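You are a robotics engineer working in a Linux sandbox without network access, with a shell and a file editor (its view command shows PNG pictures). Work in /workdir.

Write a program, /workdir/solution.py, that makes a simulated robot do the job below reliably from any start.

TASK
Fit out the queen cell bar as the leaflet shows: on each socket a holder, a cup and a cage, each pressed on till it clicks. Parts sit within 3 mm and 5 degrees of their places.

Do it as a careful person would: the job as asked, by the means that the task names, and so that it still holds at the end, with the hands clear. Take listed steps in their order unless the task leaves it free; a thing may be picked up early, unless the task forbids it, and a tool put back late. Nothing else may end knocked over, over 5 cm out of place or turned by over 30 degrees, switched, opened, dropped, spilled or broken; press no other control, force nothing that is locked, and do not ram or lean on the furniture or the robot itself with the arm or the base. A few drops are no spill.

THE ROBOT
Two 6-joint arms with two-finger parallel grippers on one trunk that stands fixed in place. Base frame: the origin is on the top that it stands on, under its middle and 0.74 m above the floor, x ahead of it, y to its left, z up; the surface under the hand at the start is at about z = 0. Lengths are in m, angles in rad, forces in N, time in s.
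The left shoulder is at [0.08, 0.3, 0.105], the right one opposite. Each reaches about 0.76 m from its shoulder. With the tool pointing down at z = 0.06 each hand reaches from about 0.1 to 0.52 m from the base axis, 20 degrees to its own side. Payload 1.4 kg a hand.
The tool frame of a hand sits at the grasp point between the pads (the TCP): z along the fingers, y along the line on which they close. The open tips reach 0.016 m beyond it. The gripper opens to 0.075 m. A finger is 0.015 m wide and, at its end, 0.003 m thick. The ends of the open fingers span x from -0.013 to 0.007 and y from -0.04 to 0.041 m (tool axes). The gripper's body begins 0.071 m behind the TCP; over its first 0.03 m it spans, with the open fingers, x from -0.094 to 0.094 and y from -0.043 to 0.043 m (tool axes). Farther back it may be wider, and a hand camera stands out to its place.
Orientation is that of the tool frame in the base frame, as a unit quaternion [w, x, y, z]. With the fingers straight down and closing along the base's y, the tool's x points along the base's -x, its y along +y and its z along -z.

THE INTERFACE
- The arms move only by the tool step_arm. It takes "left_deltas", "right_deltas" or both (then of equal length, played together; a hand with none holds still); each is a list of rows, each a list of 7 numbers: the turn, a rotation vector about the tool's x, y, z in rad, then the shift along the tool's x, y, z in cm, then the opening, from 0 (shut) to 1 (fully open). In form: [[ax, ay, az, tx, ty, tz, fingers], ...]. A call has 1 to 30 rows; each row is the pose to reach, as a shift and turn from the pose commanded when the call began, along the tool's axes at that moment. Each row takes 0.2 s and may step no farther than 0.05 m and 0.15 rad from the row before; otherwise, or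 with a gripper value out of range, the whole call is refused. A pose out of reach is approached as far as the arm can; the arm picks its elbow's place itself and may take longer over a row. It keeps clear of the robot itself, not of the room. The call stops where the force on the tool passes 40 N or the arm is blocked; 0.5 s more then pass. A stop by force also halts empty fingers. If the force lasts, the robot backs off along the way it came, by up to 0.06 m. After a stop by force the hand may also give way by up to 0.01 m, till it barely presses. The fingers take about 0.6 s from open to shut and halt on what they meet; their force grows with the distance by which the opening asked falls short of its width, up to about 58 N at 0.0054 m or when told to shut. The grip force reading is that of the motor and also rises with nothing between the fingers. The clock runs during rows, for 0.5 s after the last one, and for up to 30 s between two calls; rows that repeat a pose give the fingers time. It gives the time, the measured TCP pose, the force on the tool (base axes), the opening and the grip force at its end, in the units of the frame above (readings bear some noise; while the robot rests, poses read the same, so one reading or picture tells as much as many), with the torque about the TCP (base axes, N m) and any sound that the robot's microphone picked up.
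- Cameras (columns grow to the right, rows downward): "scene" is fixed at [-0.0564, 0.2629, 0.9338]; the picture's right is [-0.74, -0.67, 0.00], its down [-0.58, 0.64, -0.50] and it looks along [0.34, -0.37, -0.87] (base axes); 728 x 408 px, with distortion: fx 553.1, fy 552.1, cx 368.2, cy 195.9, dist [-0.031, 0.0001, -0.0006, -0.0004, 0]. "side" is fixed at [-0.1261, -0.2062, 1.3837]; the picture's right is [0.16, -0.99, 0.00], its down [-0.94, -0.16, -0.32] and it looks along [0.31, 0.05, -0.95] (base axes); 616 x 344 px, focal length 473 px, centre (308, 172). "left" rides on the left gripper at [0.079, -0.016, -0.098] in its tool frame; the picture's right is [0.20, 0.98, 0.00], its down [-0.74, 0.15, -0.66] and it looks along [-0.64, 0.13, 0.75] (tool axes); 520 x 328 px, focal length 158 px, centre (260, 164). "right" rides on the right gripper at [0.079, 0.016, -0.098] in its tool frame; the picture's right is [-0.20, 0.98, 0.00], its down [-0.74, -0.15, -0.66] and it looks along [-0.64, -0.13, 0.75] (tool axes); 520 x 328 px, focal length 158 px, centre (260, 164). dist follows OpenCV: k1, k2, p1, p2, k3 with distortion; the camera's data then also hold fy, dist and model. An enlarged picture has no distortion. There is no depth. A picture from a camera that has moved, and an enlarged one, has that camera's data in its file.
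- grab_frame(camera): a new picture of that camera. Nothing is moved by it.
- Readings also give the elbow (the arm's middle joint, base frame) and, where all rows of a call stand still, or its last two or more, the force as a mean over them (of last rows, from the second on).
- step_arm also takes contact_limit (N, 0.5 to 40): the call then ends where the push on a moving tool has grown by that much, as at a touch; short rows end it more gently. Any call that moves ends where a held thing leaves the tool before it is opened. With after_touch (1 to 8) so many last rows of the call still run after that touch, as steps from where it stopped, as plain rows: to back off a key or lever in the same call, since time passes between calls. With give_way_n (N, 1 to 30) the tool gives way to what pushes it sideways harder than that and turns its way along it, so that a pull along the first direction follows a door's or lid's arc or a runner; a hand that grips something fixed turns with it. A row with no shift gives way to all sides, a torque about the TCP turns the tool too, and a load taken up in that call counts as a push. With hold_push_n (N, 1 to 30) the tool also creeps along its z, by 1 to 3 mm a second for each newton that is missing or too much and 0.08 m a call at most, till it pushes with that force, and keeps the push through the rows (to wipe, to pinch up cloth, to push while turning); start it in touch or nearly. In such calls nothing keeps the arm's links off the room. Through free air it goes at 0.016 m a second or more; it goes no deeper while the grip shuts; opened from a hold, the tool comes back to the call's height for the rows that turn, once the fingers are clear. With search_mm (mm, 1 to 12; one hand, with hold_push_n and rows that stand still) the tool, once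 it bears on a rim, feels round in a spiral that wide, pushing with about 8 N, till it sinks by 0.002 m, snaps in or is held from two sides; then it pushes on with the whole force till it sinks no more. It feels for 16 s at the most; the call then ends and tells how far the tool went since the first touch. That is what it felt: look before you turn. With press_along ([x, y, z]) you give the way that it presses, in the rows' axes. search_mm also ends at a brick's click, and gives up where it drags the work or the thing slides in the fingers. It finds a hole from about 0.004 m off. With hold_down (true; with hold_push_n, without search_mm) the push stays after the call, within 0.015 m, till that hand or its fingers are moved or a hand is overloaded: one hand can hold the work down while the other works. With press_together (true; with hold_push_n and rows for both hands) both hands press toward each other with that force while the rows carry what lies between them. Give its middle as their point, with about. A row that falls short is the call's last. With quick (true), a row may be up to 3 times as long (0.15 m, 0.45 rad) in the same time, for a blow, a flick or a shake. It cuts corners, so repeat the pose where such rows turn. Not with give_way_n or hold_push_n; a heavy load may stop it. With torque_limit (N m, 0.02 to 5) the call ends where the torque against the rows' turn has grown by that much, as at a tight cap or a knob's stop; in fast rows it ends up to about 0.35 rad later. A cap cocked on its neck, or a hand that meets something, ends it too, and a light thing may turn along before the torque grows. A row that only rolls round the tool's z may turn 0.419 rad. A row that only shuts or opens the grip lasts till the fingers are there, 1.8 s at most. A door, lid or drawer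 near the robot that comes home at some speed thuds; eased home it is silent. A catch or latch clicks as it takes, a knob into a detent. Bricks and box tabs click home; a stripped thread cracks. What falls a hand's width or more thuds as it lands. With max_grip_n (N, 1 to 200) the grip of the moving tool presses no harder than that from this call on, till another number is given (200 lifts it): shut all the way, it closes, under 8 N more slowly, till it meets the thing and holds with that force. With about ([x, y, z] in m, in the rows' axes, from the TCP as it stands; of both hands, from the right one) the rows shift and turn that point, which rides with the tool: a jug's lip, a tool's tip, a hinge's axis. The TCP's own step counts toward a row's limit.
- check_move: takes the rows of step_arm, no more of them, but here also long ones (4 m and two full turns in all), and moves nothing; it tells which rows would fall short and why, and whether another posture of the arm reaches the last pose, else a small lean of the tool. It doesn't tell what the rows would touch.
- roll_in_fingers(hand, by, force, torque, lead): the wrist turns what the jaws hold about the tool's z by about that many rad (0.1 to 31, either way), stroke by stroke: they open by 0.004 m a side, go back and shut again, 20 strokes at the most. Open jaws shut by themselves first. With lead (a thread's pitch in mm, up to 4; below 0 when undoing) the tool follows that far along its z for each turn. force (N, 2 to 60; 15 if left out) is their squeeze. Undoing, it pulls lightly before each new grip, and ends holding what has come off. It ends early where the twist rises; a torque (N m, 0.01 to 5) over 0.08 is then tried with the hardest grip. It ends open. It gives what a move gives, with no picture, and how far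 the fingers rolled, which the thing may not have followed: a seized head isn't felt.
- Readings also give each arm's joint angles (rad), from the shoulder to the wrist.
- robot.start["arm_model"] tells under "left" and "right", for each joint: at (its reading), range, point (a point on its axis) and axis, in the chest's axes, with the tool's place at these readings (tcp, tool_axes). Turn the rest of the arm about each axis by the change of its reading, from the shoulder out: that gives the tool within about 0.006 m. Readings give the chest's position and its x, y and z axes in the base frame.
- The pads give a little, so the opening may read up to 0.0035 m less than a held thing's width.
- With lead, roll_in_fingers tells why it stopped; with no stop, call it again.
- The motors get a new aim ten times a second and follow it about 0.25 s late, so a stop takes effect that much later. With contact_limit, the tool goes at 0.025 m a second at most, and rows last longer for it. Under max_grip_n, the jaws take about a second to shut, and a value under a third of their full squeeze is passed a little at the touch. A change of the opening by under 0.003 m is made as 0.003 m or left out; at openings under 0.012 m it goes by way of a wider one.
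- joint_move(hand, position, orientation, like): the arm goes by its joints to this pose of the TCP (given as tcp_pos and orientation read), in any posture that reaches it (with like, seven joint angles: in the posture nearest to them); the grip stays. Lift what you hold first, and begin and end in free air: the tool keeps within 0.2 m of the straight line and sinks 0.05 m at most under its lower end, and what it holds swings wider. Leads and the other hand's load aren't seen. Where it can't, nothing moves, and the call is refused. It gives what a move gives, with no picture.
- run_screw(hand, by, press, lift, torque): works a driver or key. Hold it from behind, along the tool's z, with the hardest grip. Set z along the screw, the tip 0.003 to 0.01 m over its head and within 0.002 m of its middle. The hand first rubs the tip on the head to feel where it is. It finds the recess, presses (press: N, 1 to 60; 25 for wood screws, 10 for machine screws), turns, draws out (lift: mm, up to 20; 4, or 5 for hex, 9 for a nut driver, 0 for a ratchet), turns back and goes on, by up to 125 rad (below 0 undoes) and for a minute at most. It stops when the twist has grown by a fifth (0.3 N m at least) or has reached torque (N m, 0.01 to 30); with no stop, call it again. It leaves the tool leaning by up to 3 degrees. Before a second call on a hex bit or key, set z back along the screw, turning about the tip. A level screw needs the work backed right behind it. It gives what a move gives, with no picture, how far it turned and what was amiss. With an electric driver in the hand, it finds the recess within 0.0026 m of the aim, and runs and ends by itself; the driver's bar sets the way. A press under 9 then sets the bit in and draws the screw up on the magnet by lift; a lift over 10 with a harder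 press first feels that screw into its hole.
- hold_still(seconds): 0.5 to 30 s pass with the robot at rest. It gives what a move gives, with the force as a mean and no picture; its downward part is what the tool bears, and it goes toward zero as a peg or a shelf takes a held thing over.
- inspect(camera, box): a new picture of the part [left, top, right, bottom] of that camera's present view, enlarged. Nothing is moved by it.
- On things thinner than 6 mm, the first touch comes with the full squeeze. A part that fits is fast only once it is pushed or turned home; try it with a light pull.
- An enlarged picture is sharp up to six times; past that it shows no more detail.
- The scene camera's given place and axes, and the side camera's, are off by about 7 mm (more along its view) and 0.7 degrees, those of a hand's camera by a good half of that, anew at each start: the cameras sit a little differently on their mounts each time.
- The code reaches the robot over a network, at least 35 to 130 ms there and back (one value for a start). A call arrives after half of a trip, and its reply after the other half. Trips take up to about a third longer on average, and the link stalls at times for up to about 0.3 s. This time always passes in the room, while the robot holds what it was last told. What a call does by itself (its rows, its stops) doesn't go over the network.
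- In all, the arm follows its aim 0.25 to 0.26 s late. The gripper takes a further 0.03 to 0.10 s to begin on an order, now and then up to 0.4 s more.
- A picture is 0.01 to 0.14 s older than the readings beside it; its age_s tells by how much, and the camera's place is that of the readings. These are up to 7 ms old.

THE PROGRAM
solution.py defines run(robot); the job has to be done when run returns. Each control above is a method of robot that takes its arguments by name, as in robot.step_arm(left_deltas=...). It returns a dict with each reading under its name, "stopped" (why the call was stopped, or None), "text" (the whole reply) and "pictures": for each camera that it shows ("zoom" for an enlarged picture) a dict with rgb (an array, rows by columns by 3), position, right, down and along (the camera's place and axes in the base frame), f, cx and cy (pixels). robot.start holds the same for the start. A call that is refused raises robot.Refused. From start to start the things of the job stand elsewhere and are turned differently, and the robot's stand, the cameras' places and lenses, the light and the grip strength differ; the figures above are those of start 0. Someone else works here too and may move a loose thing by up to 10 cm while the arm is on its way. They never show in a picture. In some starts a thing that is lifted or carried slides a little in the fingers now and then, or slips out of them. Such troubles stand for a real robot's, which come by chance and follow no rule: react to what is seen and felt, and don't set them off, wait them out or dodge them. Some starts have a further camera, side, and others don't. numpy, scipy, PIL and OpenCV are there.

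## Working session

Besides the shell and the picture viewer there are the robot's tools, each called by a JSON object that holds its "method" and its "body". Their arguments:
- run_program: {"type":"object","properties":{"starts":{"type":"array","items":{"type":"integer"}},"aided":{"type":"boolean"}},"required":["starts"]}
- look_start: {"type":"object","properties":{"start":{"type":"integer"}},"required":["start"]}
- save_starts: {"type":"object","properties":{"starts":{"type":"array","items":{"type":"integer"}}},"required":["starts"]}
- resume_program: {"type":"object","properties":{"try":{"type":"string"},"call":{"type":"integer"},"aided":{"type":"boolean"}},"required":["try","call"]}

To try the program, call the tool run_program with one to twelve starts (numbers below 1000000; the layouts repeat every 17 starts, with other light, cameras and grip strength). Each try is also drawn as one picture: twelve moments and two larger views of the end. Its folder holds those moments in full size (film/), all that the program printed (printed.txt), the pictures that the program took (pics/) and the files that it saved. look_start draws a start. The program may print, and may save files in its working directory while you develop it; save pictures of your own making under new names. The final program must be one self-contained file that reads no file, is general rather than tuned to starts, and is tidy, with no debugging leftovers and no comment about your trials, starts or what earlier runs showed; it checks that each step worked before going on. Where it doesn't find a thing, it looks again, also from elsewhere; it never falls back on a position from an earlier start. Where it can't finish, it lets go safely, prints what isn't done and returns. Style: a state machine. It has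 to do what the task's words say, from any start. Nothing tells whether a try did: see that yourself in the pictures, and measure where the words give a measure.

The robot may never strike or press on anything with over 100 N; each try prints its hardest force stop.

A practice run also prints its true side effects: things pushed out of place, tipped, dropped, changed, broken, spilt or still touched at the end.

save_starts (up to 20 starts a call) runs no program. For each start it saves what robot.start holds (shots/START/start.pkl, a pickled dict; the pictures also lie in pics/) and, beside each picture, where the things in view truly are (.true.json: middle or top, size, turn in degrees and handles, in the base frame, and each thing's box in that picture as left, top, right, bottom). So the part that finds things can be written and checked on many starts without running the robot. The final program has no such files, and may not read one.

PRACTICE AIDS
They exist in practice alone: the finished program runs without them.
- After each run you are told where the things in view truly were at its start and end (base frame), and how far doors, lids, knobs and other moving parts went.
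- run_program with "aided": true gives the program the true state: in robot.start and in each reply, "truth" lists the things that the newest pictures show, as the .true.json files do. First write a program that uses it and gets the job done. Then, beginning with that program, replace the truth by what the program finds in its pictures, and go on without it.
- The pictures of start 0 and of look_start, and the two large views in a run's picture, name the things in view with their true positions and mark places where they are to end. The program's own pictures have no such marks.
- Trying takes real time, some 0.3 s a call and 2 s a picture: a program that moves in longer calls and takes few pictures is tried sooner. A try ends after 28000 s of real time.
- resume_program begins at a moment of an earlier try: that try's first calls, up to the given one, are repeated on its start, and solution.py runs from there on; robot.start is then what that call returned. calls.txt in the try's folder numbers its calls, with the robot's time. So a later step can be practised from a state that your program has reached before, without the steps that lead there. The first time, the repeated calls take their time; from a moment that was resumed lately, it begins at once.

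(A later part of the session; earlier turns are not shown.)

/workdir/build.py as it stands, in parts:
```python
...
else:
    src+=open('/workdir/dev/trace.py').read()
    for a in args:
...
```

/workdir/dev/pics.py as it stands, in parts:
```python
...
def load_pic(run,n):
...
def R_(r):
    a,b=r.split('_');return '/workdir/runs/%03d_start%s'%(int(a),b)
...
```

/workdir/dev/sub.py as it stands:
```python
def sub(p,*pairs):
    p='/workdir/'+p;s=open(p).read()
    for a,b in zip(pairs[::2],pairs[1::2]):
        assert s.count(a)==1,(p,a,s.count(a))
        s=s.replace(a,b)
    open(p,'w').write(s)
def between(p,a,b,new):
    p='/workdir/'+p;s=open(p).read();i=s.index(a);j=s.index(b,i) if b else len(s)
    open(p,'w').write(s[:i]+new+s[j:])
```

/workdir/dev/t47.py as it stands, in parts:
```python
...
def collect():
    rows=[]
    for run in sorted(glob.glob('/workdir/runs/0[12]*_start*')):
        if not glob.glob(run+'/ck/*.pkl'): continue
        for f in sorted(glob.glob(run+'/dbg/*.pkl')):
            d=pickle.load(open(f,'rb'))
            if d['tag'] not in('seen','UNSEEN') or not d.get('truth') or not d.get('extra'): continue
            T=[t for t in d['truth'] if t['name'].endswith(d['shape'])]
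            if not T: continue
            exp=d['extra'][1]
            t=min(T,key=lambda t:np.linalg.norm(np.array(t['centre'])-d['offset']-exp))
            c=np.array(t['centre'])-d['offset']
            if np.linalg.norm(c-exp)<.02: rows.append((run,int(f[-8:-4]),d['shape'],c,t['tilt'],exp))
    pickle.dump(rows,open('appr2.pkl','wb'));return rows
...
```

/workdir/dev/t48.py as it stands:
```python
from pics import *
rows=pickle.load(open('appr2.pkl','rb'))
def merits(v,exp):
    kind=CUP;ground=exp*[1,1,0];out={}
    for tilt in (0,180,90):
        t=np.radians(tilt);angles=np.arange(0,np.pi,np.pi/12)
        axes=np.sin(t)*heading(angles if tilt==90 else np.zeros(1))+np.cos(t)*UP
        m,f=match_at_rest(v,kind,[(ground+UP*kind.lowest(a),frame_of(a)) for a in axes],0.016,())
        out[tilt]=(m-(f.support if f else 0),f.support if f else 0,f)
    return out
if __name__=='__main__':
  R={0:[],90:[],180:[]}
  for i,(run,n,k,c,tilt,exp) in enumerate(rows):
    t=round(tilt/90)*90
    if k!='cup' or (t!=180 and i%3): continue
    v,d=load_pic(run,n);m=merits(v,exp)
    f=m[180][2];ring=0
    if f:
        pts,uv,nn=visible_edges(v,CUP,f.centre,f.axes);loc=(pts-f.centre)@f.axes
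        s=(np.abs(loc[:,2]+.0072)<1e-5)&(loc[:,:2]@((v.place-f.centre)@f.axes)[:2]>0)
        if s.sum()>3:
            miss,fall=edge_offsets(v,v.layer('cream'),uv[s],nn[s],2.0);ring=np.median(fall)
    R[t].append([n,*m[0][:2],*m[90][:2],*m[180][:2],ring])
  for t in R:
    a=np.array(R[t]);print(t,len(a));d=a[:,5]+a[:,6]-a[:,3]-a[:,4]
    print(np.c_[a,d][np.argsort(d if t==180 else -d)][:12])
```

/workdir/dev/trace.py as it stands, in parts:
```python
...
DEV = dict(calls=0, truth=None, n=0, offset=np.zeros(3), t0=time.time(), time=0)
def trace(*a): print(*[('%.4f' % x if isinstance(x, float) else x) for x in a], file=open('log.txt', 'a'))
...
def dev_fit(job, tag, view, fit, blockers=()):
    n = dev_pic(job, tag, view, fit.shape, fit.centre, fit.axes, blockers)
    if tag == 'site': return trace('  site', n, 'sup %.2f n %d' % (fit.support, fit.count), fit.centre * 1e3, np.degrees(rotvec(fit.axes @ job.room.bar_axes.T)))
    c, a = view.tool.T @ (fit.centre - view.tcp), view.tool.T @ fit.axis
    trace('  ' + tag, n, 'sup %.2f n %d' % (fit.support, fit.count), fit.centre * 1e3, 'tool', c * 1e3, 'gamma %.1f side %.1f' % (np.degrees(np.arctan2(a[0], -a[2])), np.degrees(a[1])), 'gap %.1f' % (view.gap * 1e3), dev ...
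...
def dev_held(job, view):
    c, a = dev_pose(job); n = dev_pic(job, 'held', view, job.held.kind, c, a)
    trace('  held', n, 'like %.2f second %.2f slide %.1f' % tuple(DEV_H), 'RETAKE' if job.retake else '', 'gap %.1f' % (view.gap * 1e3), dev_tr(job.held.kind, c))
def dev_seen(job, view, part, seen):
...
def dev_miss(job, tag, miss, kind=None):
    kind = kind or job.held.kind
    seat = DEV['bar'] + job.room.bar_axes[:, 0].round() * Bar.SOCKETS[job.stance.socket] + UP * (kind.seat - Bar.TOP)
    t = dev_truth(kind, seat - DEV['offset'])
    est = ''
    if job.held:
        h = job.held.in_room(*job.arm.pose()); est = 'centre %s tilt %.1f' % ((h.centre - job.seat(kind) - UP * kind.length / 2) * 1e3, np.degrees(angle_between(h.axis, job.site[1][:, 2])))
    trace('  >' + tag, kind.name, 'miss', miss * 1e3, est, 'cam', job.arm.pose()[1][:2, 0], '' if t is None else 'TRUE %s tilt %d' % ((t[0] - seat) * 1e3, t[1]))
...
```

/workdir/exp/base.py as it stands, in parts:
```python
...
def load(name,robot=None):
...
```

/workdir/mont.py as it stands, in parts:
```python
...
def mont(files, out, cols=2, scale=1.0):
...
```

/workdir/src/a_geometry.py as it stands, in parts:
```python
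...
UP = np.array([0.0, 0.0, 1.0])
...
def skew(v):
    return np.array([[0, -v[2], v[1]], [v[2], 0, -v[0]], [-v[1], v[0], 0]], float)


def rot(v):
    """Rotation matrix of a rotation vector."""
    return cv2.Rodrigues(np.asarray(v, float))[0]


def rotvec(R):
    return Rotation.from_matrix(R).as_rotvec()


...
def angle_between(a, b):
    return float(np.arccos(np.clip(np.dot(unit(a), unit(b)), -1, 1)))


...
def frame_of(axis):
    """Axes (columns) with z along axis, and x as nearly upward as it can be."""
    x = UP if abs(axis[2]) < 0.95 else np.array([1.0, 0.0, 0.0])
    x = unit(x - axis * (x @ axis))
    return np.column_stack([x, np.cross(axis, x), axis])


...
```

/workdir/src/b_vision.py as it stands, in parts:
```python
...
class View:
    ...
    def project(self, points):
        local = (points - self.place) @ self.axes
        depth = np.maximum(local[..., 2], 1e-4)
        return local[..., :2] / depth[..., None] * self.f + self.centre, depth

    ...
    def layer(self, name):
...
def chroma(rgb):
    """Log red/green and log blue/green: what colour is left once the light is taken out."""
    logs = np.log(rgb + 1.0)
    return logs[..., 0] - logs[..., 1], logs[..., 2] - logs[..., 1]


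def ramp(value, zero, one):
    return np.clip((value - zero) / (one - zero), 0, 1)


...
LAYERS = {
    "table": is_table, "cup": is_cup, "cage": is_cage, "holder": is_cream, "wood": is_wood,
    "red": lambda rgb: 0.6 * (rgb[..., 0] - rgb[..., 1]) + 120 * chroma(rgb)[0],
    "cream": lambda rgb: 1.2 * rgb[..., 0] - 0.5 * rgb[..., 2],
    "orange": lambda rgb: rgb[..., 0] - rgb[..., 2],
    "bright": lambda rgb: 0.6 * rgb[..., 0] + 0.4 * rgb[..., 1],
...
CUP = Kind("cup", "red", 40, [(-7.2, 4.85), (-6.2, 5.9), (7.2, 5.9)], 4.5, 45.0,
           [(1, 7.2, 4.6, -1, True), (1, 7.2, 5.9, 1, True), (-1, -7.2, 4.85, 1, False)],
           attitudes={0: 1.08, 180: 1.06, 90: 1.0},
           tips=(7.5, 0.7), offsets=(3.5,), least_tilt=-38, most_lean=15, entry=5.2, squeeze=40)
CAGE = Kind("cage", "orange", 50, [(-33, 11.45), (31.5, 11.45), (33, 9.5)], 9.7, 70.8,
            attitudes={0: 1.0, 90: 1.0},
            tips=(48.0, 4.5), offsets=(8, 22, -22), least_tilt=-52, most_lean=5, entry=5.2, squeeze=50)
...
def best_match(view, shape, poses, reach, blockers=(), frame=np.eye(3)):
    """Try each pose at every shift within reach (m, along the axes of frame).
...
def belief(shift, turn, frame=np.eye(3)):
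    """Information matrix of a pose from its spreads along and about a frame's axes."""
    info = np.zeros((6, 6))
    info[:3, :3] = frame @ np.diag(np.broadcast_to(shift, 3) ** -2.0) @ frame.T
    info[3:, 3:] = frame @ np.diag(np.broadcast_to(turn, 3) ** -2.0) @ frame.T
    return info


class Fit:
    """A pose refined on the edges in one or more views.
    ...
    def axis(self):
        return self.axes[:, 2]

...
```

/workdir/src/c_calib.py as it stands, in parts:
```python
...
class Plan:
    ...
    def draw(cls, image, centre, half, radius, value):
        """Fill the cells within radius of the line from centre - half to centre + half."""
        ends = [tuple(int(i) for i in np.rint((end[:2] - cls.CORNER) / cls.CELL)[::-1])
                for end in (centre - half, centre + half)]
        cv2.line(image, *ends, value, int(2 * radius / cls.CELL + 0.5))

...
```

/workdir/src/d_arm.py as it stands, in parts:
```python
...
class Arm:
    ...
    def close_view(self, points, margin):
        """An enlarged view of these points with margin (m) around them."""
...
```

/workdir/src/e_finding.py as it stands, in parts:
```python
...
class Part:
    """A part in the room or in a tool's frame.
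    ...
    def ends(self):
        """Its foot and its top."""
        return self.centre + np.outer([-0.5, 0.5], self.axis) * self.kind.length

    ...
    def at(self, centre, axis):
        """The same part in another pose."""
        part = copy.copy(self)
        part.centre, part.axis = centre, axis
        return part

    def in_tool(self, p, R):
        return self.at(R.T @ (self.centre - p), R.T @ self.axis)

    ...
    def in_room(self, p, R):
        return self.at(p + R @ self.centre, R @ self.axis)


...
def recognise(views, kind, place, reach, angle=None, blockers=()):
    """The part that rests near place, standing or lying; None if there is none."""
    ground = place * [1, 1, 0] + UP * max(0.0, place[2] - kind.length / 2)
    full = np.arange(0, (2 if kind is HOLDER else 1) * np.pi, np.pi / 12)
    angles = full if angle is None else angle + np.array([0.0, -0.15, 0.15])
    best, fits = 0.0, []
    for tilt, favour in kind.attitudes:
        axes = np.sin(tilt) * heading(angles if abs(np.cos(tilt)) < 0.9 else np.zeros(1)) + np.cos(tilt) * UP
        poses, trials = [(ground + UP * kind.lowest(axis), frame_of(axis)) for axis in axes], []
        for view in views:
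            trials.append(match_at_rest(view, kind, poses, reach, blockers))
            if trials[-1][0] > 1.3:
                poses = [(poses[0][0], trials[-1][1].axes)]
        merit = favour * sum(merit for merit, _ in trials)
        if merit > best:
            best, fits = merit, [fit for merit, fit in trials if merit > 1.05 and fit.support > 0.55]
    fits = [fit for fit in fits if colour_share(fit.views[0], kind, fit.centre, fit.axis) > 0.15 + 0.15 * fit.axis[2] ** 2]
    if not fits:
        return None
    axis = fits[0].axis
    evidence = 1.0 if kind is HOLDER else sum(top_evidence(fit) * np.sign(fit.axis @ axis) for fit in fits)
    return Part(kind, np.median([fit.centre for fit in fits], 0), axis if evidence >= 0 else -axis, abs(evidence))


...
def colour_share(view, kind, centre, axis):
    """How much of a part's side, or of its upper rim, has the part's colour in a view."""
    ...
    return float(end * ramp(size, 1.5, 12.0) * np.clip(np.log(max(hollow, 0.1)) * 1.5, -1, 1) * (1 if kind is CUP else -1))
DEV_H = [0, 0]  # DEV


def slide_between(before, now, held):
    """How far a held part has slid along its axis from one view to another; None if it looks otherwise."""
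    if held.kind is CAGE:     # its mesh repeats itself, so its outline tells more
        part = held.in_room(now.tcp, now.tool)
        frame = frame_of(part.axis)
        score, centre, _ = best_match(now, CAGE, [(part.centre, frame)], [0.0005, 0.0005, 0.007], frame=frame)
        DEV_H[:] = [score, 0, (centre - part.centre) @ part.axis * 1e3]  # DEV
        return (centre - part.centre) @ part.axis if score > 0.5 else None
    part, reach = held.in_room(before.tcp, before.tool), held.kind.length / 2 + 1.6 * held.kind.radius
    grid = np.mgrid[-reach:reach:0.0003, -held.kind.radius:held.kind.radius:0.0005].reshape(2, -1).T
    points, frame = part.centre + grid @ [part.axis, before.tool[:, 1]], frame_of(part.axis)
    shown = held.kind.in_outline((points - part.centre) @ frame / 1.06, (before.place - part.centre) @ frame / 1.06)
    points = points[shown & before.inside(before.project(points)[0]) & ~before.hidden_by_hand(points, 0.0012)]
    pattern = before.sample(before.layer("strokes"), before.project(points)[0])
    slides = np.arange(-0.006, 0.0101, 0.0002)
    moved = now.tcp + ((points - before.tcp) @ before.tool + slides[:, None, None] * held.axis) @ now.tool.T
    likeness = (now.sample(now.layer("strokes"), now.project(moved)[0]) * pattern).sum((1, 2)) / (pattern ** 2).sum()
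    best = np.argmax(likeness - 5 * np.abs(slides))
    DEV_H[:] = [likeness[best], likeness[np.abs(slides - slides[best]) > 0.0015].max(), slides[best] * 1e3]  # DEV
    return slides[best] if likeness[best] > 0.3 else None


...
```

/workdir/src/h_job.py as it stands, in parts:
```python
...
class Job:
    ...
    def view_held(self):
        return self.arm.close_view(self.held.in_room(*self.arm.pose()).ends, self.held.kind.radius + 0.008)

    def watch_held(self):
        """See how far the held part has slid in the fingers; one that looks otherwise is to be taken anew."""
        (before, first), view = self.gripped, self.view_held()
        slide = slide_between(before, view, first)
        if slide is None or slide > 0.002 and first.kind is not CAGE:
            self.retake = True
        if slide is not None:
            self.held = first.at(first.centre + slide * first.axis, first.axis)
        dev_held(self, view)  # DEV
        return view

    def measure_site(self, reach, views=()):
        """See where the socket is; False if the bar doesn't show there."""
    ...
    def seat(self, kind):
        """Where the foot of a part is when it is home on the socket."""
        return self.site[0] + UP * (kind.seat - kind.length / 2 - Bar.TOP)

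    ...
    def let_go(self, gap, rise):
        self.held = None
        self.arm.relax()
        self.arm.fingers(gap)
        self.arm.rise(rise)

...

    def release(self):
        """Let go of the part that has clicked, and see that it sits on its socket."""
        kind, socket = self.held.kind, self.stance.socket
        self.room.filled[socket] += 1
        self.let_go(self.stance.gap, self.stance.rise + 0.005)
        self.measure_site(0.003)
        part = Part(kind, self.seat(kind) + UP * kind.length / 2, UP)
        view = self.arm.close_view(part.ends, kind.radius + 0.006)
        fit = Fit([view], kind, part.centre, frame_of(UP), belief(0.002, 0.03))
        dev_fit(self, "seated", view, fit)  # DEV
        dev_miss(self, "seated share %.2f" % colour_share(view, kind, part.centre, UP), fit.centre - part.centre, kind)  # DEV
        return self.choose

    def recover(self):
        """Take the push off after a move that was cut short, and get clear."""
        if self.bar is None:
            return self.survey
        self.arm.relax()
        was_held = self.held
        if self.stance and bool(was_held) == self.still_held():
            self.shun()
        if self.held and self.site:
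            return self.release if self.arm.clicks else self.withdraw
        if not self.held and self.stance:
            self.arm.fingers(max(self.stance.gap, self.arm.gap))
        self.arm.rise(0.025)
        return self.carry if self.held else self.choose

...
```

View /workdir/v/a.png

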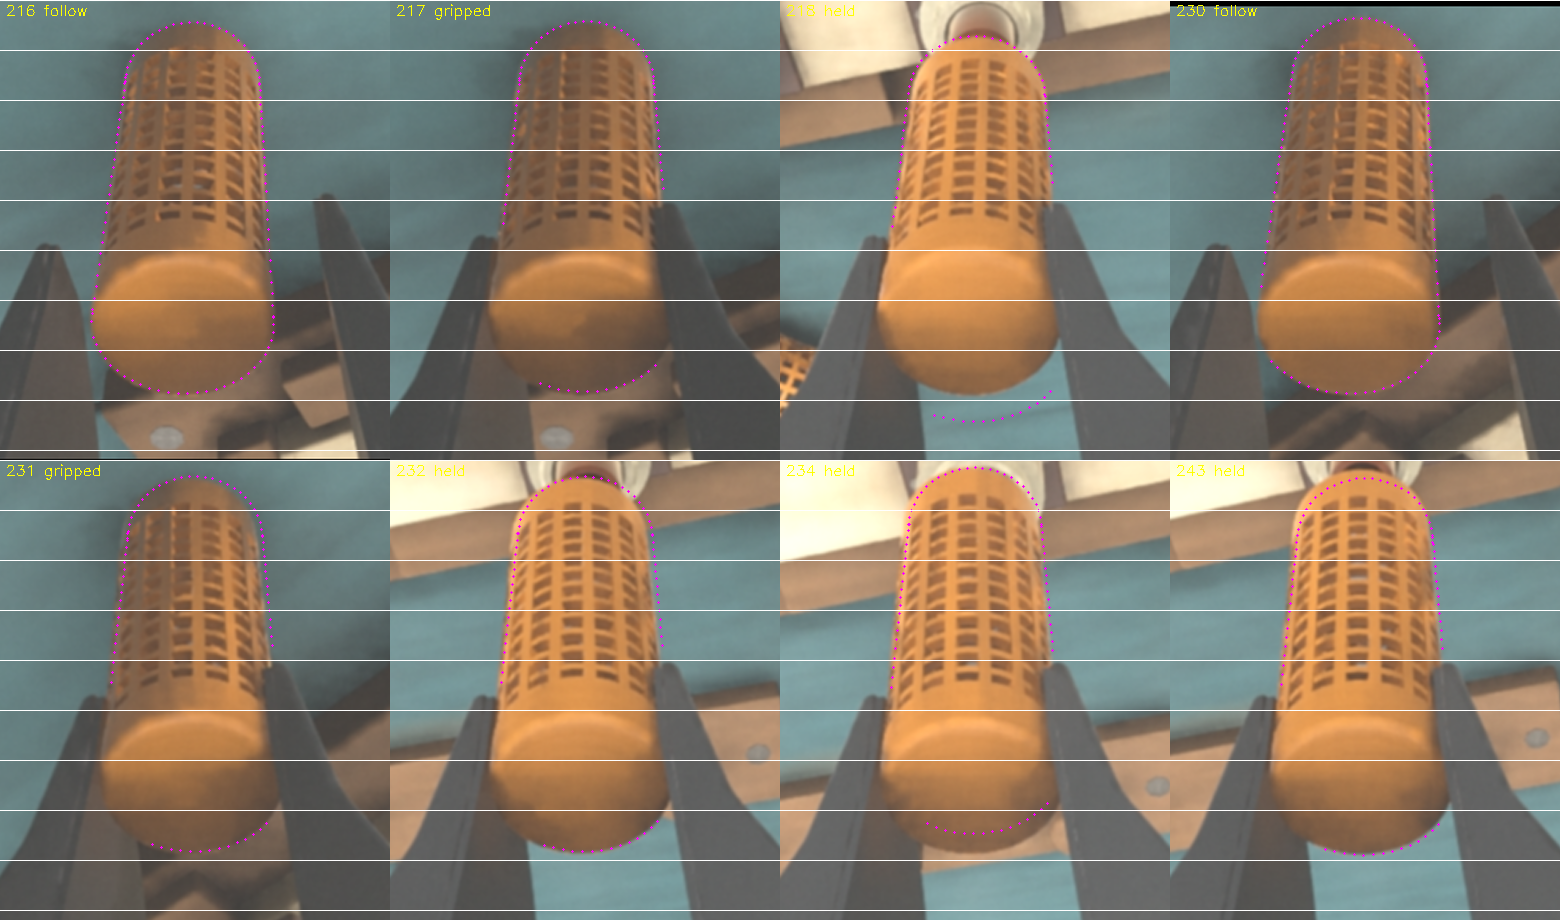

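```bash
cd /workdir/dev; python3 - <<'EOF'
from sub import *
between('src/e_finding.py','def slide_between','    part, reach = held.in_room','''def swung_cage(view, held):
    """A held cage as it hangs in the fingers now, swung about the pads or slid; None if it looks otherwise."""
    part = held.in_room(view.tcp, view.tool)
    frame = np.column_stack([np.cross(view.tool[:, 1], part.axis), view.tool[:, 1], part.axis])
    lever = part.axis * (([0, 0, 0.009] - held.centre) @ held.axis)
    swings = [rot(frame[:, 1] * angle) for angle in np.linspace(-0.14, 0.14, 15)]
    poses = [(part.centre + lever - swing @ lever, swing @ frame) for swing in swings]
    score, centre, axes = best_match(view, CAGE, poses, [0.0, 0.0007, 0.007], frame=frame)
    at_pads = np.block([[np.eye(3), -skew(lever)], [np.zeros((3, 3)), np.eye(3)]])
    fit = Fit([view], CAGE, centre, axes, at_pads.T @ belief([0.0003, 0.0005, 0.002], [0.01, 0.03, 0.1], frame) @ at_pads)
    DEV_H[:] = [score, fit.support, (fit.centre - part.centre) @ part.axis * 1e3]  # DEV
    return held.at(fit.centre, fit.axis).in_tool(view.tcp, view.tool) if score > 0.45 and fit.support > 0.5 else None


def slid_part(before, now, held):
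    """A held part that may have slid along its axis from one view to another; None if it looks otherwise."""
''')
sub('src/e_finding.py',"    return slides[best] if likeness[best] > 0.3 else None","    return held.at(held.centre + slides[best] * held.axis, held.axis) if likeness[best] > 0.3 else None")
between('src/h_job.py','    def watch_held','        dev_held(','''    def watch_held(self):
        """See how the held part has shifted in the fingers; one that has shifted much is to be taken anew."""
        (before, first), view = self.gripped, self.view_held()
        held = swung_cage(view, first) if first.kind is CAGE else slid_part(before, view, first)
        if held is None or np.linalg.norm(held.centre - first.centre) > (0.008 if first.kind is CAGE else 0.002):
            self.retake = True
        self.held = held or self.held
''')
EOF
cat > t50.py <<'EOF'
from pics import *
ims=[]
for r in ('21_5','21_4'):
    run=R_(r);first=None;out=[]
    for f in sorted(glob.glob(run+'/dbg/*.pkl')):
        d=pickle.load(open(f,'rb'));n=int(f[-8:-4])
        if d['shape']!='cage' or d['tag'] not in('gripped','held'): continue
        v,d=load_pic(run,n);old=Part(CAGE,d['centre'],d['axes'][:,2])
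        t=min([t for t in d['truth'] if t['name'].endswith('cage')],key=lambda t:np.linalg.norm(np.array(t['centre'])-d['offset']-old.centre));tc=np.array(t['centre'])-d['offset']
        if d['tag']=='gripped': first=old.in_tool(v.tcp,v.tool);continue
        h=swung_cage(v,first)
        p=(h or first).in_room(v.tcp,v.tool)
        sw=np.degrees(np.arctan2(h.axis[0],-h.axis[2])-np.arctan2(first.axis[0],-first.axis[2])) if h else 0
        out.append([n,*DEV_H,sw,np.degrees(h.axis[1]) if h else 0,(tc-old.centre)[2]*1e3,(tc-p.centre)[2]*1e3,np.degrees(angle_between(p.axis,UP)),t['tilt']])
        if h is None or DEV_H[1]<.7:
            im=draw(v,[(CAGE,p.centre,frame_of(p.axis))]);cv2.putText(im,'%s %d'%(r,n),(5,15),0,.5,(0,255,255),1);ims.append(im[:,130:390])
    a=np.array(out);print(r,len(a));print('n score sup slide swing side oldz newz tilt true');print(a[::6])
    print('pct score',np.percentile(a[:,1],[0,10,50]),'sup',np.percentile(a[:,2],[0,10,50]),'oldz',np.percentile(a[:,6],[2,10,50,90,98]),'newz',np.percentile(a[:,7],[2,10,50,90,98]))
if ims: mont(ims[:12],'/workdir/v/a.png',6,1)
print(len(ims))
EOF
python3 t50.py
```

```text
21_5 81
n score sup slide swing side oldz newz tilt true
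[[218.     0.81   0.99   0.57   2.76  -0.26  -5.9   -0.87   2.37   4.  ]
 [234.     0.74   0.77   2.22  -3.23  -0.08   2.83  -2.89   2.93   1.  ]
 [248.     0.65   0.92   0.27  -1.73  -0.05  -2.34  -1.91   2.08   1.  ]
 [262.     0.6    0.82   0.43  -1.61  -0.16  -1.45  -1.88   1.86   2.  ]
 [274.     0.66   0.88   0.4   -1.52  -0.15  -1.92  -2.33   1.75   2.  ]
 [289.     0.77   0.99   0.4    1.61  -0.18  -0.71  -0.41   2.07   3.  ]
 [301.     0.7    0.96   0.38   1.62  -0.1   -2.12  -1.81   2.02   3.  ]
 [319.     0.73   0.96   0.12  -0.13   0.43  -1.58  -1.     0.42   2.  ]
 [333.     0.79   0.99   0.25  -0.15   0.2   -1.42  -0.97   0.66   1.  ]
 [360.     0.8    0.97   0.18  -0.5   -0.46  -0.71  -0.89   0.49   1.  ]
 [373.     0.83   1.     0.09  -0.58  -0.42  -0.02  -0.11   1.04   1.  ]
 [405.     0.76   0.93   0.06  -0.23   0.19  -1.36  -1.41   1.     2.  ]
 [433.     0.67   0.91   0.09   0.02  -0.21  -1.34  -1.43   0.23   1.  ]
 [464.     0.8    0.99   0.18   0.05  -0.43  -0.66  -0.84   1.03   2.  ]]
pct score [0.57 0.6  0.71] sup [0.56 0.84 0.95] oldz [-5.78 -2.82 -1.43 -0.28  2.58] newz [-7.21 -2.13 -1.2  -0.32  0.8 ]
21_4 53
n score sup slide swing side oldz newz tilt true
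[[212.     0.67   0.82   0.46  -0.14  -0.36  -1.01  -0.07   0.22   1.  ]
 [226.     0.77   0.95   0.3   -0.12  -0.44   0.33   0.03   0.55   1.  ]
 [252.     0.75   0.89   0.09   0.03  -0.73  -0.45  -0.54   1.04   2.  ]
 [266.     0.77   0.91   0.33   0.01  -0.28   0.12  -0.21   0.41   1.  ]
 [278.     0.63   0.79   0.29  -0.08  -0.53   0.35  -0.63   0.37   2.  ]
 [315.     0.7    0.91   0.26   0.01  -1.4   -0.37  -0.63   1.06   2.  ]
 [329.     0.63   0.85   0.25  -0.08  -0.54  -0.13  -1.09   0.61   1.  ]
 [361.     0.77   0.94   0.04  -0.02  -0.69  -0.36  -0.4    0.49   1.  ]
 [375.     0.64   0.86  -0.15  -0.03  -0.43   0.69   0.14   0.36   1.  ]]
pct score [0.59 0.62 0.73] sup [0.67 0.76 0.9 ] oldz [-1.41 -0.59  0.12  0.76  0.92] newz [-1.35 -0.86 -0.21  0.43  1.21]
4
```

```bash
cd /workdir/dev; sed -i "s/if h is None or DEV_H\[1\]<.7:/if h is None or DEV_H[1]<.7 or abs(out[-1][7]+1)>1.8:/; s/print(a\[::6\])/print(a[np.abs(a[:,7]+1)>1.8])/" t50.py; python3 t50.py
```

```text
21_5 81
n score sup slide swing side oldz newz tilt true
[[224.     0.71   0.97   0.52   2.98  -0.29  -4.19   0.9    2.39   3.  ]
 [234.     0.74   0.77   2.22  -3.23  -0.08   2.83  -2.89   2.93   1.  ]
 [236.     0.62   0.57   6.34  -5.38   0.04   2.82  -7.03   5.59   1.  ]
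 [238.     0.63   0.56   6.62  -5.55  -0.04   2.42  -7.7    5.68   1.  ]
 [311.     0.57   0.78  -1.15   2.24   0.2   -4.35   1.     2.37   2.  ]
 [337.     0.66   0.61   6.33  -3.53   0.15  -1.86  -7.49   3.6    1.  ]]
pct score [0.57 0.6  0.71] sup [0.56 0.84 0.95] oldz [-5.78 -2.82 -1.43 -0.28  2.58] newz [-7.21 -2.13 -1.2  -0.32  0.8 ]
21_4 53
n score sup slide swing side oldz newz tilt true
[[288.     0.62   0.71   3.54  -1.64  -0.52   0.76  -3.48   1.73   1.  ]
 [290.     0.59   0.75  -1.19   0.65  -0.32   0.74   1.23   0.83   1.  ]
 [327.     0.62   0.67  -4.6    2.39  -0.24   0.73   4.64   2.25   1.  ]]
pct score [0.59 0.62 0.73] sup [0.67 0.76 0.9 ] oldz [-1.41 -0.59  0.12  0.76  0.92] newz [-1.35 -0.86 -0.21  0.43  1.21]
9
```

View /workdir/v/a.png

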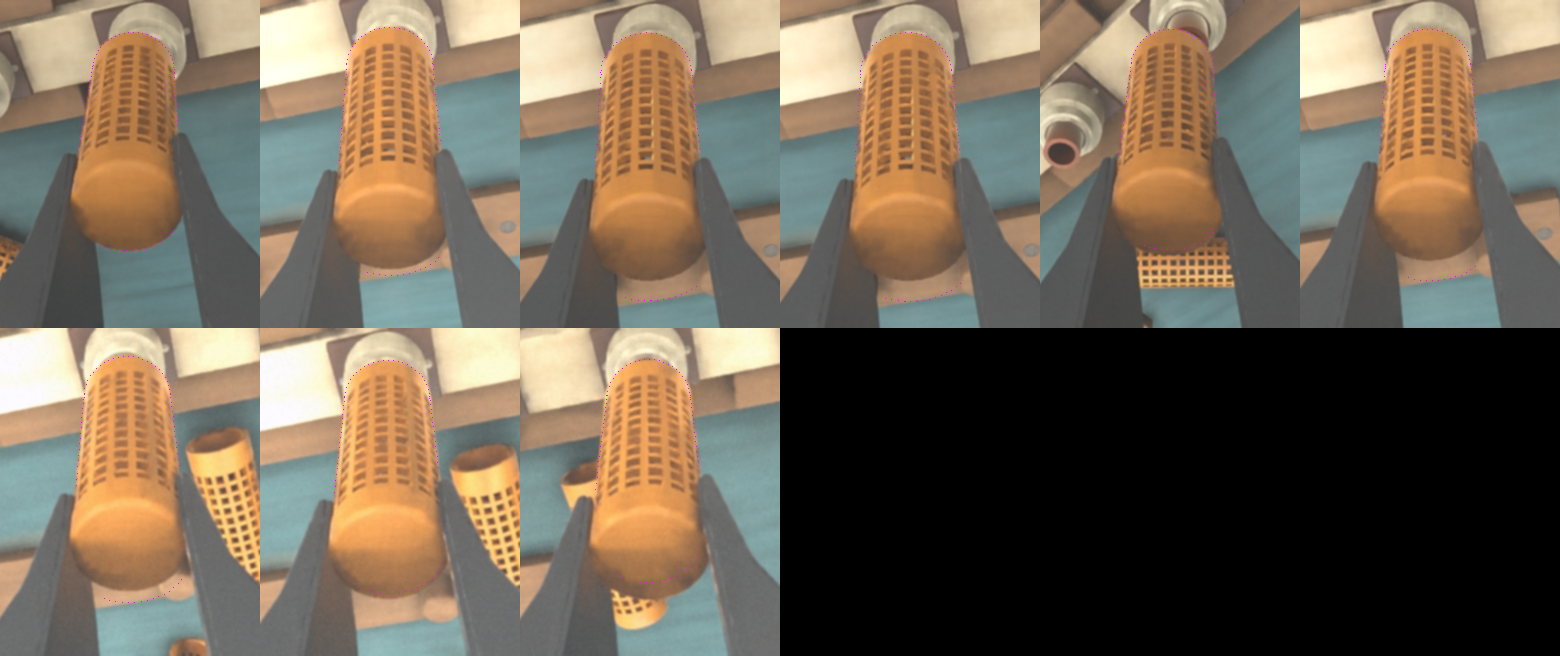

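```bash
cd /workdir/dev; cat > t51.py <<'EOF'
from pics import *
data=[]
for r in ('21_5','21_4'):
    run=R_(r);first=None
    for f in sorted(glob.glob(run+'/dbg/*.pkl')):
        d=pickle.load(open(f,'rb'));n=int(f[-8:-4])
        if d['shape']!='cage' or d['tag'] not in('gripped','held'): continue
        v,d=load_pic(run,n);old=Part(CAGE,d['centre'],d['axes'][:,2])
        t=min([t for t in d['truth'] if t['name'].endswith('cage')],key=lambda t:np.linalg.norm(np.array(t['centre'])-d['offset']-old.centre));tc=np.array(t['centre'])-d['offset']
        if d['tag']=='gripped': first=old.in_tool(v.tcp,v.tool);continue
        data.append((r,n,v,first,tc))
for name,L in dict(old=lambda c:c[...,0]-c[...,2],lin=lambda c:c[...,0]-1.75*c[...,2],clip30=lambda c:np.maximum(c[...,0]-1.75*c[...,2],-30),clip60=lambda c:np.maximum(c[...,0]-1.75*c[...,2],-60),
    v=lambda c:-150*chroma(c)[1],vclip=lambda c:-150*np.minimum(chroma(c)[1],-.2),mix=lambda c:.4*(c[...,0]-c[...,2])-100*chroma(c)[1]).items():
    LAYERS['orange']=L;out=[]
    for r,n,v,first,tc in data:
        v.layers.clear();h=swung_cage(v,first)
        out.append([n,*DEV_H,(h or first).in_room(v.tcp,v.tool).ends[0][2]*1e3,(h or first).ends[0][0]*1e3-first.ends[0][0]*1e3,(h or first).ends[0][1]*1e3])
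    a=np.array(out);print(name,'score',np.percentile(a[:,1],[0,10,50]),'sup',np.percentile(a[:,2],[0,10,50]),'slide',np.percentile(a[:,3],[0,2,10,50,90,98,100]),'footx',np.percentile(a[:,5],[0,10,50,90,100]),'y',np.percentile(a[:,6],[0,10,50,90,100]))
EOF
python3 t51.py
```

```text
old score [0.57 0.62 0.71] sup [0.56 0.79 0.93] slide [-4.6  -1.05  0.03  0.24  0.45  4.49  6.62] footx [-2.9  -1.84  0.09  1.39  5.13] y [-0.99 -0.52  0.    0.39  1.26]
lin score [0.6  0.69 0.78] sup [0.5  0.73 0.85] slide [-2.25 -0.37 -0.15  0.08  0.38  3.59  6.75] footx [-3.03 -1.87 -0.    1.25  4.93] y [-0.99 -0.56 -0.09  0.39  1.44]
clip30 score [0.49 0.57 0.63] sup [0.54 0.63 0.74] slide [-7.47 -5.38 -1.   -0.68 -0.21  0.06  0.31] footx [-4.52 -2.33 -0.49  0.81  1.67] y [-1.04 -0.68 -0.25  0.22  1.27]
clip60 score [0.57 0.67 0.73] sup [0.6  0.73 0.85] slide [-6.73 -1.41 -0.73 -0.49 -0.11  0.04  1.83] footx [-3.45 -2.1  -0.28  1.04  2.61] y [-1.06 -0.67 -0.19  0.28  1.44]
v score [0.41 0.45 0.53] sup [0.62 0.71 0.87] slide [-2.72 -0.78 -0.57 -0.35  0.07  0.68  2.74] footx [-3.17 -1.77 -0.24  1.06  2.64] y [-1.1  -0.6  -0.01  0.23  1.25]
vclip score [0.29 0.33 0.41] sup [0.49 0.6  0.69] slide [-8.02 -6.04 -2.63 -0.66 -0.16  0.    2.45] footx [-3.41 -0.01  0.    0.    0.26] y [-0.55 -0.   -0.    0.    0.53]
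mix score [0.5  0.55 0.64] sup [0.58 0.77 0.92] slide [-4.85 -1.45 -0.28 -0.06  0.21  2.59  6.6 ] footx [-3.08 -1.97 -0.08  1.23  4.8 ] y [-1.04 -0.59 -0.02  0.4   1.27]
```

```bash
cd /workdir/dev; python3 - <<'EOF'
from pics import *
ims=[]
for r,n in (('21_5',236),('21_5',337),('21_5',311),('21_4',288),('21_4',327),('21_5',217)):
    v,d=load_pic(R_(r),n);u,vv=chroma(v.layer('rgb'))
    ims.append(cv2.applyColorMap((np.clip(-vv,0,1)*255).astype(np.uint8),cv2.COLORMAP_JET)[:,130:390].copy())
    print(n,vv[190:320:8,262].round(2))
for r,n in (('21_5',236),('21_5',337),('21_5',311),('21_4',288),('21_4',327),('21_5',217)):
    v,d=load_pic(R_(r),n);s=v.layer('strokes')
    ims.append(cv2.cvtColor(np.dstack([(np.arctan2(s[...,1],s[...,0])/np.pi*90+90),np.full(s.shape[:2],255),np.hypot(s[...,0],s[...,1])*255]).astype(np.uint8),cv2.COLOR_HSV2BGR)[:,130:390].copy())
mont(ims,'/workdir/v/a.png',6,1)
EOF
```

```text
236 [-0.62 -0.49 -0.57 -0.56 -0.55 -0.5  -0.48 -0.43 -0.38 -0.35 -0.29 -0.26 -0.23 -0.24 -0.02  0.01  0.01]
337 [-0.56 -0.54 -0.53 -0.48 -0.43 -0.4  -0.38 -0.35 -0.33 -0.23 -0.23 -0.22  0.01  0.01  0.01  0.01  0.01]
311 [-0.55 -0.55 -0.51 -0.49 -0.4  -0.37 -0.34 -0.33 -0.34 -0.12 -0.28 -0.42 -0.35  0.01  0.01  0.01  0.01]
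288 [-0.59 -0.58 -0.55 -0.53 -0.46 -0.4  -0.39 -0.34 -0.33 -0.29 -0.24 -0.01  0.   -0.   -0.    0.   -0.  ]
327 [-0.57 -0.56 -0.57 -0.53 -0.49 -0.43 -0.42 -0.39 -0.33 -0.3  -0.32 -0.52 -0.56 -0.33  0.01  0.   -0.01]
217 [-0.55 -0.56 -0.5  -0.45 -0.41 -0.32 -0.29 -0.27 -0.22 -0.2  -0.19 -0.21 -0.22 -0.21 -0.19 -0.19 -0.21]
```

View /workdir/v/a.png

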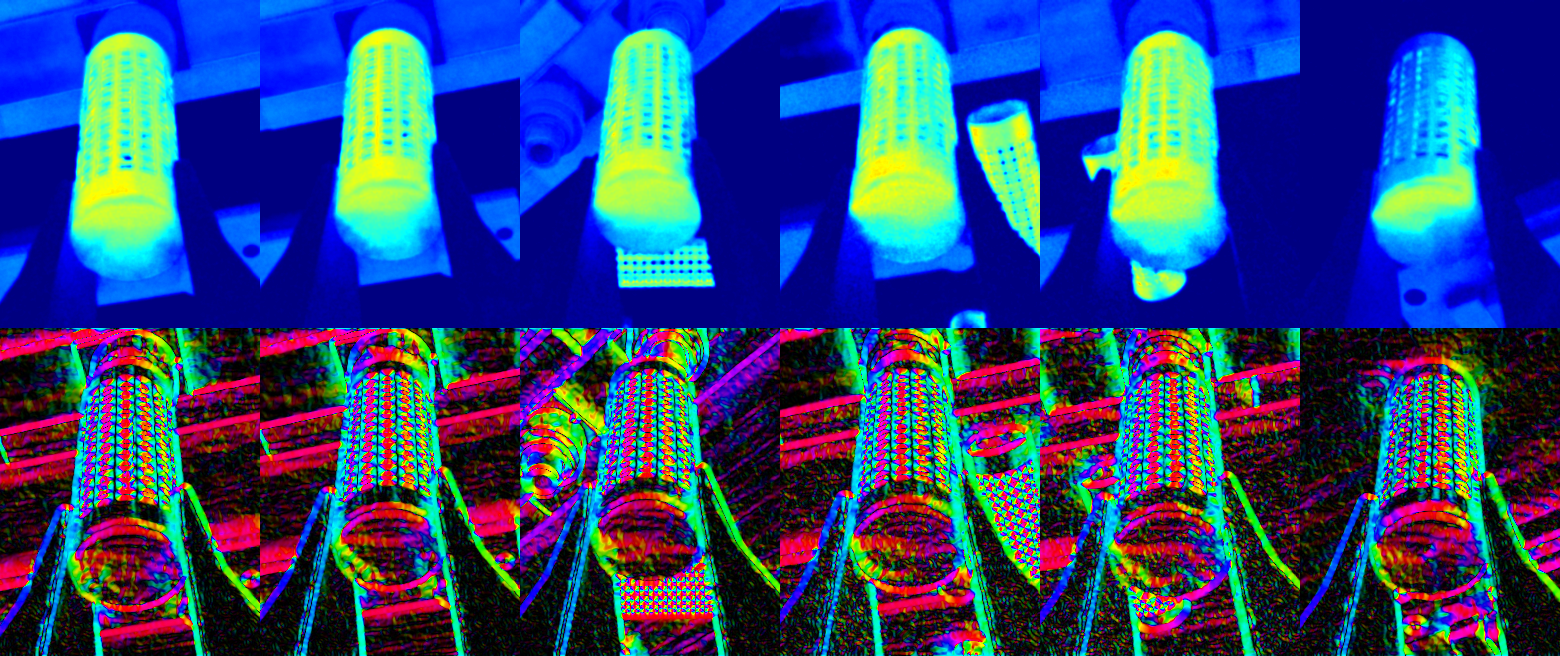

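```bash
cd /workdir/dev; python3 - <<'EOF'
from sub import *
sub('src/e_finding.py','"""A held cage as it hangs in the fingers now, swung about the pads or slid; None if it looks otherwise."""','"""A held cage that may have swung about the pads; None if its outline doesn\'t show."""',
"[0.0, 0.0007, 0.007], frame=frame)","[0.0, 0.0007, 0.0], frame=frame)",
"belief([0.0003, 0.0005, 0.002], [0.01, 0.03, 0.1], frame)","belief([0.0003, 0.0005, 0.0003], [0.01, 0.03, 0.1], frame)",
"    DEV_H[:] = [score, fit.support, (fit.centre - part.centre) @ part.axis * 1e3]  # DEV\n","    DEV_S[:] = [score, fit.support, np.degrees(rotvec(fit.axes @ frame.T) @ frame[:, 1])]  # DEV\n",
"DEV_H = [0, 0]  # DEV","DEV_H, DEV_S = [0, 0], [0, 0, 0]  # DEV",
"np.mgrid[-reach:reach:0.0003,","np.mgrid[reach - 0.05:reach:0.0003,")
sub('src/h_job.py',"""        held = swung_cage(view, first) if first.kind is CAGE else slid_part(before, view, first)
""","""        held = slid_part(before, view, first)
        held = swung_cage(view, held) if held and held.kind is CAGE else held
""")
sub('dev/trace.py',"'like %.2f second %.2f slide %.1f' % tuple(DEV_H),","'like %.2f second %.2f slide %.1f' % tuple(DEV_H), 'swing %.2f %.2f %.1f' % tuple(DEV_S) if job.held.kind is CAGE else '',")
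EOF
cat > t51.py <<'EOF'
from pics import *
data=[]
for r in ('21_5','21_4','17_0','17_4','17_7'):
    run=R_(r);first=None
    for f in sorted(glob.glob(run+'/dbg/*.pkl')):
        d=pickle.load(open(f,'rb'));n=int(f[-8:-4])
        if d['shape']!='cage' or d['tag'] not in('gripped','held'): continue
        v,d=load_pic(run,n);old=Part(CAGE,d['centre'],d['axes'][:,2])
        t=min([t for t in d['truth'] if t['name'].endswith('cage')],key=lambda t:np.linalg.norm(np.array(t['centre'])-d['offset']-old.centre));tc=np.array(t['centre'])-d['offset']
        if d['tag']=='gripped': first=old.in_tool(v.tcp,v.tool);v0=v;continue
        if first: data.append((r,n,v0,v,first,tc))
out=[]
for r,n,v0,v,first,tc in data:
    h=slid_part(v0,v,first);h=swung_cage(v,h or first)
    out.append([n,*DEV_H,*DEV_S,(tc-(h or first).in_room(v.tcp,v.tool).centre)[2]*1e3]);v.layers.clear()
a=np.array(out);print(len(a))
for k,nm in enumerate('like second slide score sup swing dz'.split()): print(nm,np.percentile(a[:,k+1],[0,2,10,50,90,98,100]))
print('margin',np.percentile(a[:,1]-a[:,2],[0,2,10,50]))
print(a[(np.abs(a[:,3])>.9)|(a[:,1]<.35)|(a[:,5]<.65)])
EOF
python3 t51.py
```

```text
134
like [0.41 0.43 0.47 0.57 0.76 0.78 0.8 ]
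second [0.28 0.29 0.33 0.39 0.5  0.51 0.52]
slide [-0.6 -0.4 -0.  -0.   0.8  0.8  0.8]
score [0.45 0.51 0.55 0.64 0.75 0.78 0.78]
sup [0.7  0.73 0.8  0.93 0.99 1.   1.  ]
swing [-2.79 -2.63 -1.6   0.14  1.5   1.91  2.28]
dz [-2.52 -2.39 -1.87 -0.76  0.13  0.71  1.33]
margin [0.11 0.12 0.14 0.19]
[]
```

```bash
cd /workdir/dev; sed -i 's/if score > 0.45 and fit.support > 0.5 else None/if score > 0.35 and fit.support > 0.5 else None/' ../src/e_finding.py; python3 - <<'EOF'
from t48 import *
v,d=load_pic(R_('21_5'),98);m=merits(v,d['extra'][1])
for k,(s,sup,f) in m.items(): print(k,s,sup,f and colour_share(v,CUP,f.centre,f.axis))
print(recognise([v],CUP,d['extra'][1],.016))
EOF
cd ..; grep -h "^  seated\|>seated" runs/021_start*/log.txt | sed 's/  */ /g' | awk '/^ seated/{s=$4; n=$2} />seated/{print n, s, $3, $4, $6,$7,$8,$9, $(NF-5),$(NF-4),$(NF-3),$(NF-2),$NF}' | column -t | head -60
```

```text
0 0.0 0 None
180 0.4692116889953613 0.26495726495726496 0.21589887
90 0.8449259037971497 1.0 0.12596858
Nonebash: column: command not found
```

```bash
cd /workdir; grep -h "^  seated\|>seated" runs/021_start*/log.txt | sed 's/  */ /g; s/\[ /[/g' | awk '/^ seated/{s=$4; n=$2} />seated/{print n, s, $3, $4, $6,$7,$8}' | sort -k4,4 -s | awk '{printf "%s | ", $0; if(NR%2==0) print ""}'; cd dev; python3 - <<'EOF'
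from t48 import *
v,d=load_pic(R_('21_5'),98);f=merits(v,d['extra'][1])[90][2]
uv=v.project(f.centre)[0].astype(int);rgb=v.layer('rgb')
for dy in range(-36,44,8): 
    c=rgb[uv[1]+dy,uv[0]-20:uv[0]+21:10];u,vv=chroma(c);print(c[:,0].round(),u.round(2),(u+.9*vv).round(2))
EOF
```

```text
#239 0.93 1.00 cage [0.66 0.01 0.81] | #293 0.89 1.00 cage [1.23 -0.1 0.1 | 
#344 0.89 0.95 cage [0.38 0.35 0.22] | #380 0.89 1.00 cage [1.47 0.18 -0.33] | 
#406 0.95 1.00 cage [0.89 0.07 0.66] | #340 0.96 0.99 cage [0.64 0.12 0.97] | 
#380 1.00 1.00 cage [1.42 0.12 0.44] | #413 0.95 1.00 cage [0.89 -0.15 0.6 | 
#448 0.92 0.98 cage [0.77 0.16 0.64] | #471 0.94 1.00 cage [0.88 0.16 0.73] | 
#88 0.88 0.53 cup [1.24 -0.09 -0.44] | #109 0.90 0.56 cup [1.25 0.03 -0.76] | 
#133 0.90 0.54 cup [1.29 -0.11 -0.74] | #156 0.87 0.51 cup [1.3 -0.12 -0.69] | 
#95 0.87 0.52 cup [0.98 -0.07 -0.41] | #115 0.88 0.49 cup [1.41 -0.15 -1.07] | 
#144 0.83 0.51 cup [1.34 -0.14 -1.19] | #167 0.79 0.51 cup [1.41 -0.17 -1.31] | 
#109 0.83 0.56 cup [1.5 -0.29 -1.04] | #129 0.82 0.49 cup [1.77 -0.19 -1.55] | 
#155 0.84 0.49 cup [1.91 -0.11 -1.84] | #178 0.83 0.55 cup [1.76 -0.15 -1.4 | 
#201 0.85 0.53 cup [1.69 -0.23 -1.42] | #94 0.89 0.54 cup [1.44 -0.19 -0.67] | 
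#136 0.86 0.54 cup [1.29 0.48 -1.29] | #163 0.88 0.56 cup [1.64 -0.28 -1.26] | 
#182 0.88 0.55 cup [1.6 -0.28 -1.05] | #207 0.87 0.56 cup [1.53 -0.28 -0.91] | 
#13 0.64 0.96 holder [-0.46 0.42 1.61] | #26 0.72 1.00 holder [-0.19 0.2 1.14] | 
#39 0.70 0.98 holder [-0.12 0.2 1. | #52 0.78 1.00 holder [-0.21 0.24 1.21] | 
#70 0.76 1.00 holder [-0.39 0.22 1.57] | #13 0.75 0.95 holder [-0.57 0.26 1.84] | 
#28 0.77 0.96 holder [-0.2 0.13 1.05] | #41 0.72 0.97 holder [-0.2 0.13 1.16] | 
#54 0.76 0.97 holder [-0.32 0.14 1.45] | #74 0.77 0.92 holder [-0.37 0.04 1.37] | 
#15 0.61 1.00 holder [-0.69 0.21 2.06] | #43 0.56 1.00 holder [0.11 -0.37 0.94] | 
#56 0.61 1.00 holder [-0.31 0.04 1.57] | #76 0.69 1.00 holder [-0.4 0.09 1.69] | 
#91 0.58 1.00 holder [-0.19 0.02 1.8 | #19 0.77 0.99 holder [-0.48 0.42 2.08] | 
#32 0.76 1.00 holder [-0.27 0.2 1.36] | #45 0.78 1.00 holder [-0.23 0.19 1.34] | 
#58 0.78 1.00 holder [-0.21 0.24 1.31] | #76 0.77 1.00 holder [-0.47 0.09 1.71] | 
[73. 86. 72. 70. 71.] [0.06 0.21 0.14 0.12 0.13] [0.02 0.12 0.09 0.07 0.08]
[74. 75. 68. 67. 71.] [0.08 0.17 0.11 0.11 0.13] [0.05 0.12 0.08 0.06 0.09]
[75. 69. 67. 68. 70.] [0.1  0.12 0.1  0.11 0.12] [0.06 0.09 0.06 0.06 0.09]
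[74. 68. 66. 67. 70.] [0.07 0.1  0.08 0.1  0.12] [0.03 0.07 0.04 0.06 0.09]
[76. 70. 70. 67. 70.] [0.12 0.09 0.1  0.09 0.12] [0.08 0.06 0.06 0.05 0.08]
[151.  76.  69.  69.  70.] [0.3  0.09 0.1  0.1  0.13] [0.15 0.05 0.07 0.07 0.09]
[161. 183.  77.  76.  76.] [0.29 0.24 0.13 0.1  0.12] [0.16 0.16 0.07 0.06 0.08]
[176. 193. 191. 200. 194.] [0.26 0.25 0.29 0.26 0.23] [0.15 0.17 0.18 0.17 0.14]
[202. 209. 202. 225. 224.] [0.24 0.21 0.28 0.19 0.15] [0.16 0.15 0.18 0.13 0.08]
[232. 226. 226. 242. 114.] [ 0.14  0.18  0.19  0.12 -0.17] [ 0.1   0.13  0.12  0.08 -0.17]
```

```bash
cd /workdir/dev; python3 - <<'EOF'
from sub import *
sub('src/e_finding.py',"""    fits = [fit for fit in fits if colour_share(fit.views[0], kind, fit.centre, fit.axis) > 0.15 + 0.15 * fit.axis[2] ** 2]
""","""    fits = [fit for fit in fits if colour_share(fit.views[0], kind, fit.centre, fit.axis)
            > (0.15 + 0.15 * fit.axis[2] ** 2) * ramp(fit.support, 1.1, 0.8)]
""")
between('src/h_job.py','    def release(self):','    def recover(self):','''    def release(self):
        """Let go of the part that has clicked, and see that it sits on its socket."""
        kind, socket = self.held.kind, self.stance.socket
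        self.room.filled[socket] += 1
        self.let_go(self.stance.gap, self.stance.rise + 0.005)
        self.measure_site(0.003)
        part = Part(kind, self.seat(kind) + UP * kind.length / 2, UP)
        view = self.arm.close_view(part.ends, kind.radius + 0.006)
        fit = Fit([view], kind, part.centre, frame_of(UP), belief(0.002, 0.03))
        dev_fit(self, "seated", view, fit)  # DEV
        dev_miss(self, "seated share %.2f" % colour_share(view, kind, part.centre, UP), fit.centre - part.centre, kind)  # DEV
        if fit.support < 0.5 and colour_share(view, kind, part.centre, UP) < 0.2:
            trace("  NOT SEATED")  # DEV
            self.room.filled[socket] -= 1
            self.searched = False
        return self.choose

''')
EOF
cat t10.py; ls room*.pkl
```

```text
from common import *
V='-v' in sys.argv
for s in [int(a) for a in sys.argv[1:] if a!='-v']:
    room=load_room(s);active=room.arms[0];n=0;t0=time.time();worst=0;tr=0
    for kind in KINDS:
        while any(p.kind is kind for p in room.loose) and (room.filled==KINDS.index(kind)).any() and n<60:
            t=time.time();P=Planner(room,kind,[],np.zeros(5));r=P.pick([p for p in room.loose if p.kind is kind],active);n+=1
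            if r is None: print(s,'NO PLAN',kind.name,[(p.centre*1e3,p.axis) for p in room.loose if p.kind is kind],room.filled);break
            part,st=r;t1=time.time()
            if st.arm is not active:
                if room.route(active,active.home,hand_spheres(active.chain,.03)) is None: print('no way home')
                active.q=active.home
            active=st.arm;r1=room.route(active,st.hover(),hand_spheres(active.chain,st.gap));active.q=st.hover()
            held=part.in_tool(st.p,st.R);room.loose.remove(part);pt=Planner(room,kind,[],np.zeros(5)).put(active,held);t2=time.time()
            r2=room.route(active,pt.hover(),hand_spheres(active.chain,.02,held));active.q=pt.hover();tr+=time.time()-t2
            if V or r1 is None or r2 is None or st.cost>3 or (pt.socket is not None and pt.cost>2): print(' ',kind.name,desc(st),'->',desc(pt),r1 and len(r1),r2 and len(r2),'t%.1f %.1f %.1f'%(t1-t,t2-t1,time.time()-t2))
            if pt.socket is None:
                ax=pt.R@held.axis;c=pt.p+pt.R@held.centre;ax=UP if ax[2]>.8 else unit(ax*[1,1,0]);room.loose.append(Part(kind,np.r_[c[:2],kind.lowest(ax)],ax))
            else: room.filled[pt.socket]+=1;active.q=active.chain.readings_for(pt.p+UP*.035,pt.R)
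    print(s,'ops',n,room.filled,'t %.0f route %.0f'%(time.time()-t0,tr))
room0.pkl
room1.pkl
room11.pkl
room14.pkl
room15.pkl
room3.pkl
room4.pkl
room7.pkl
```

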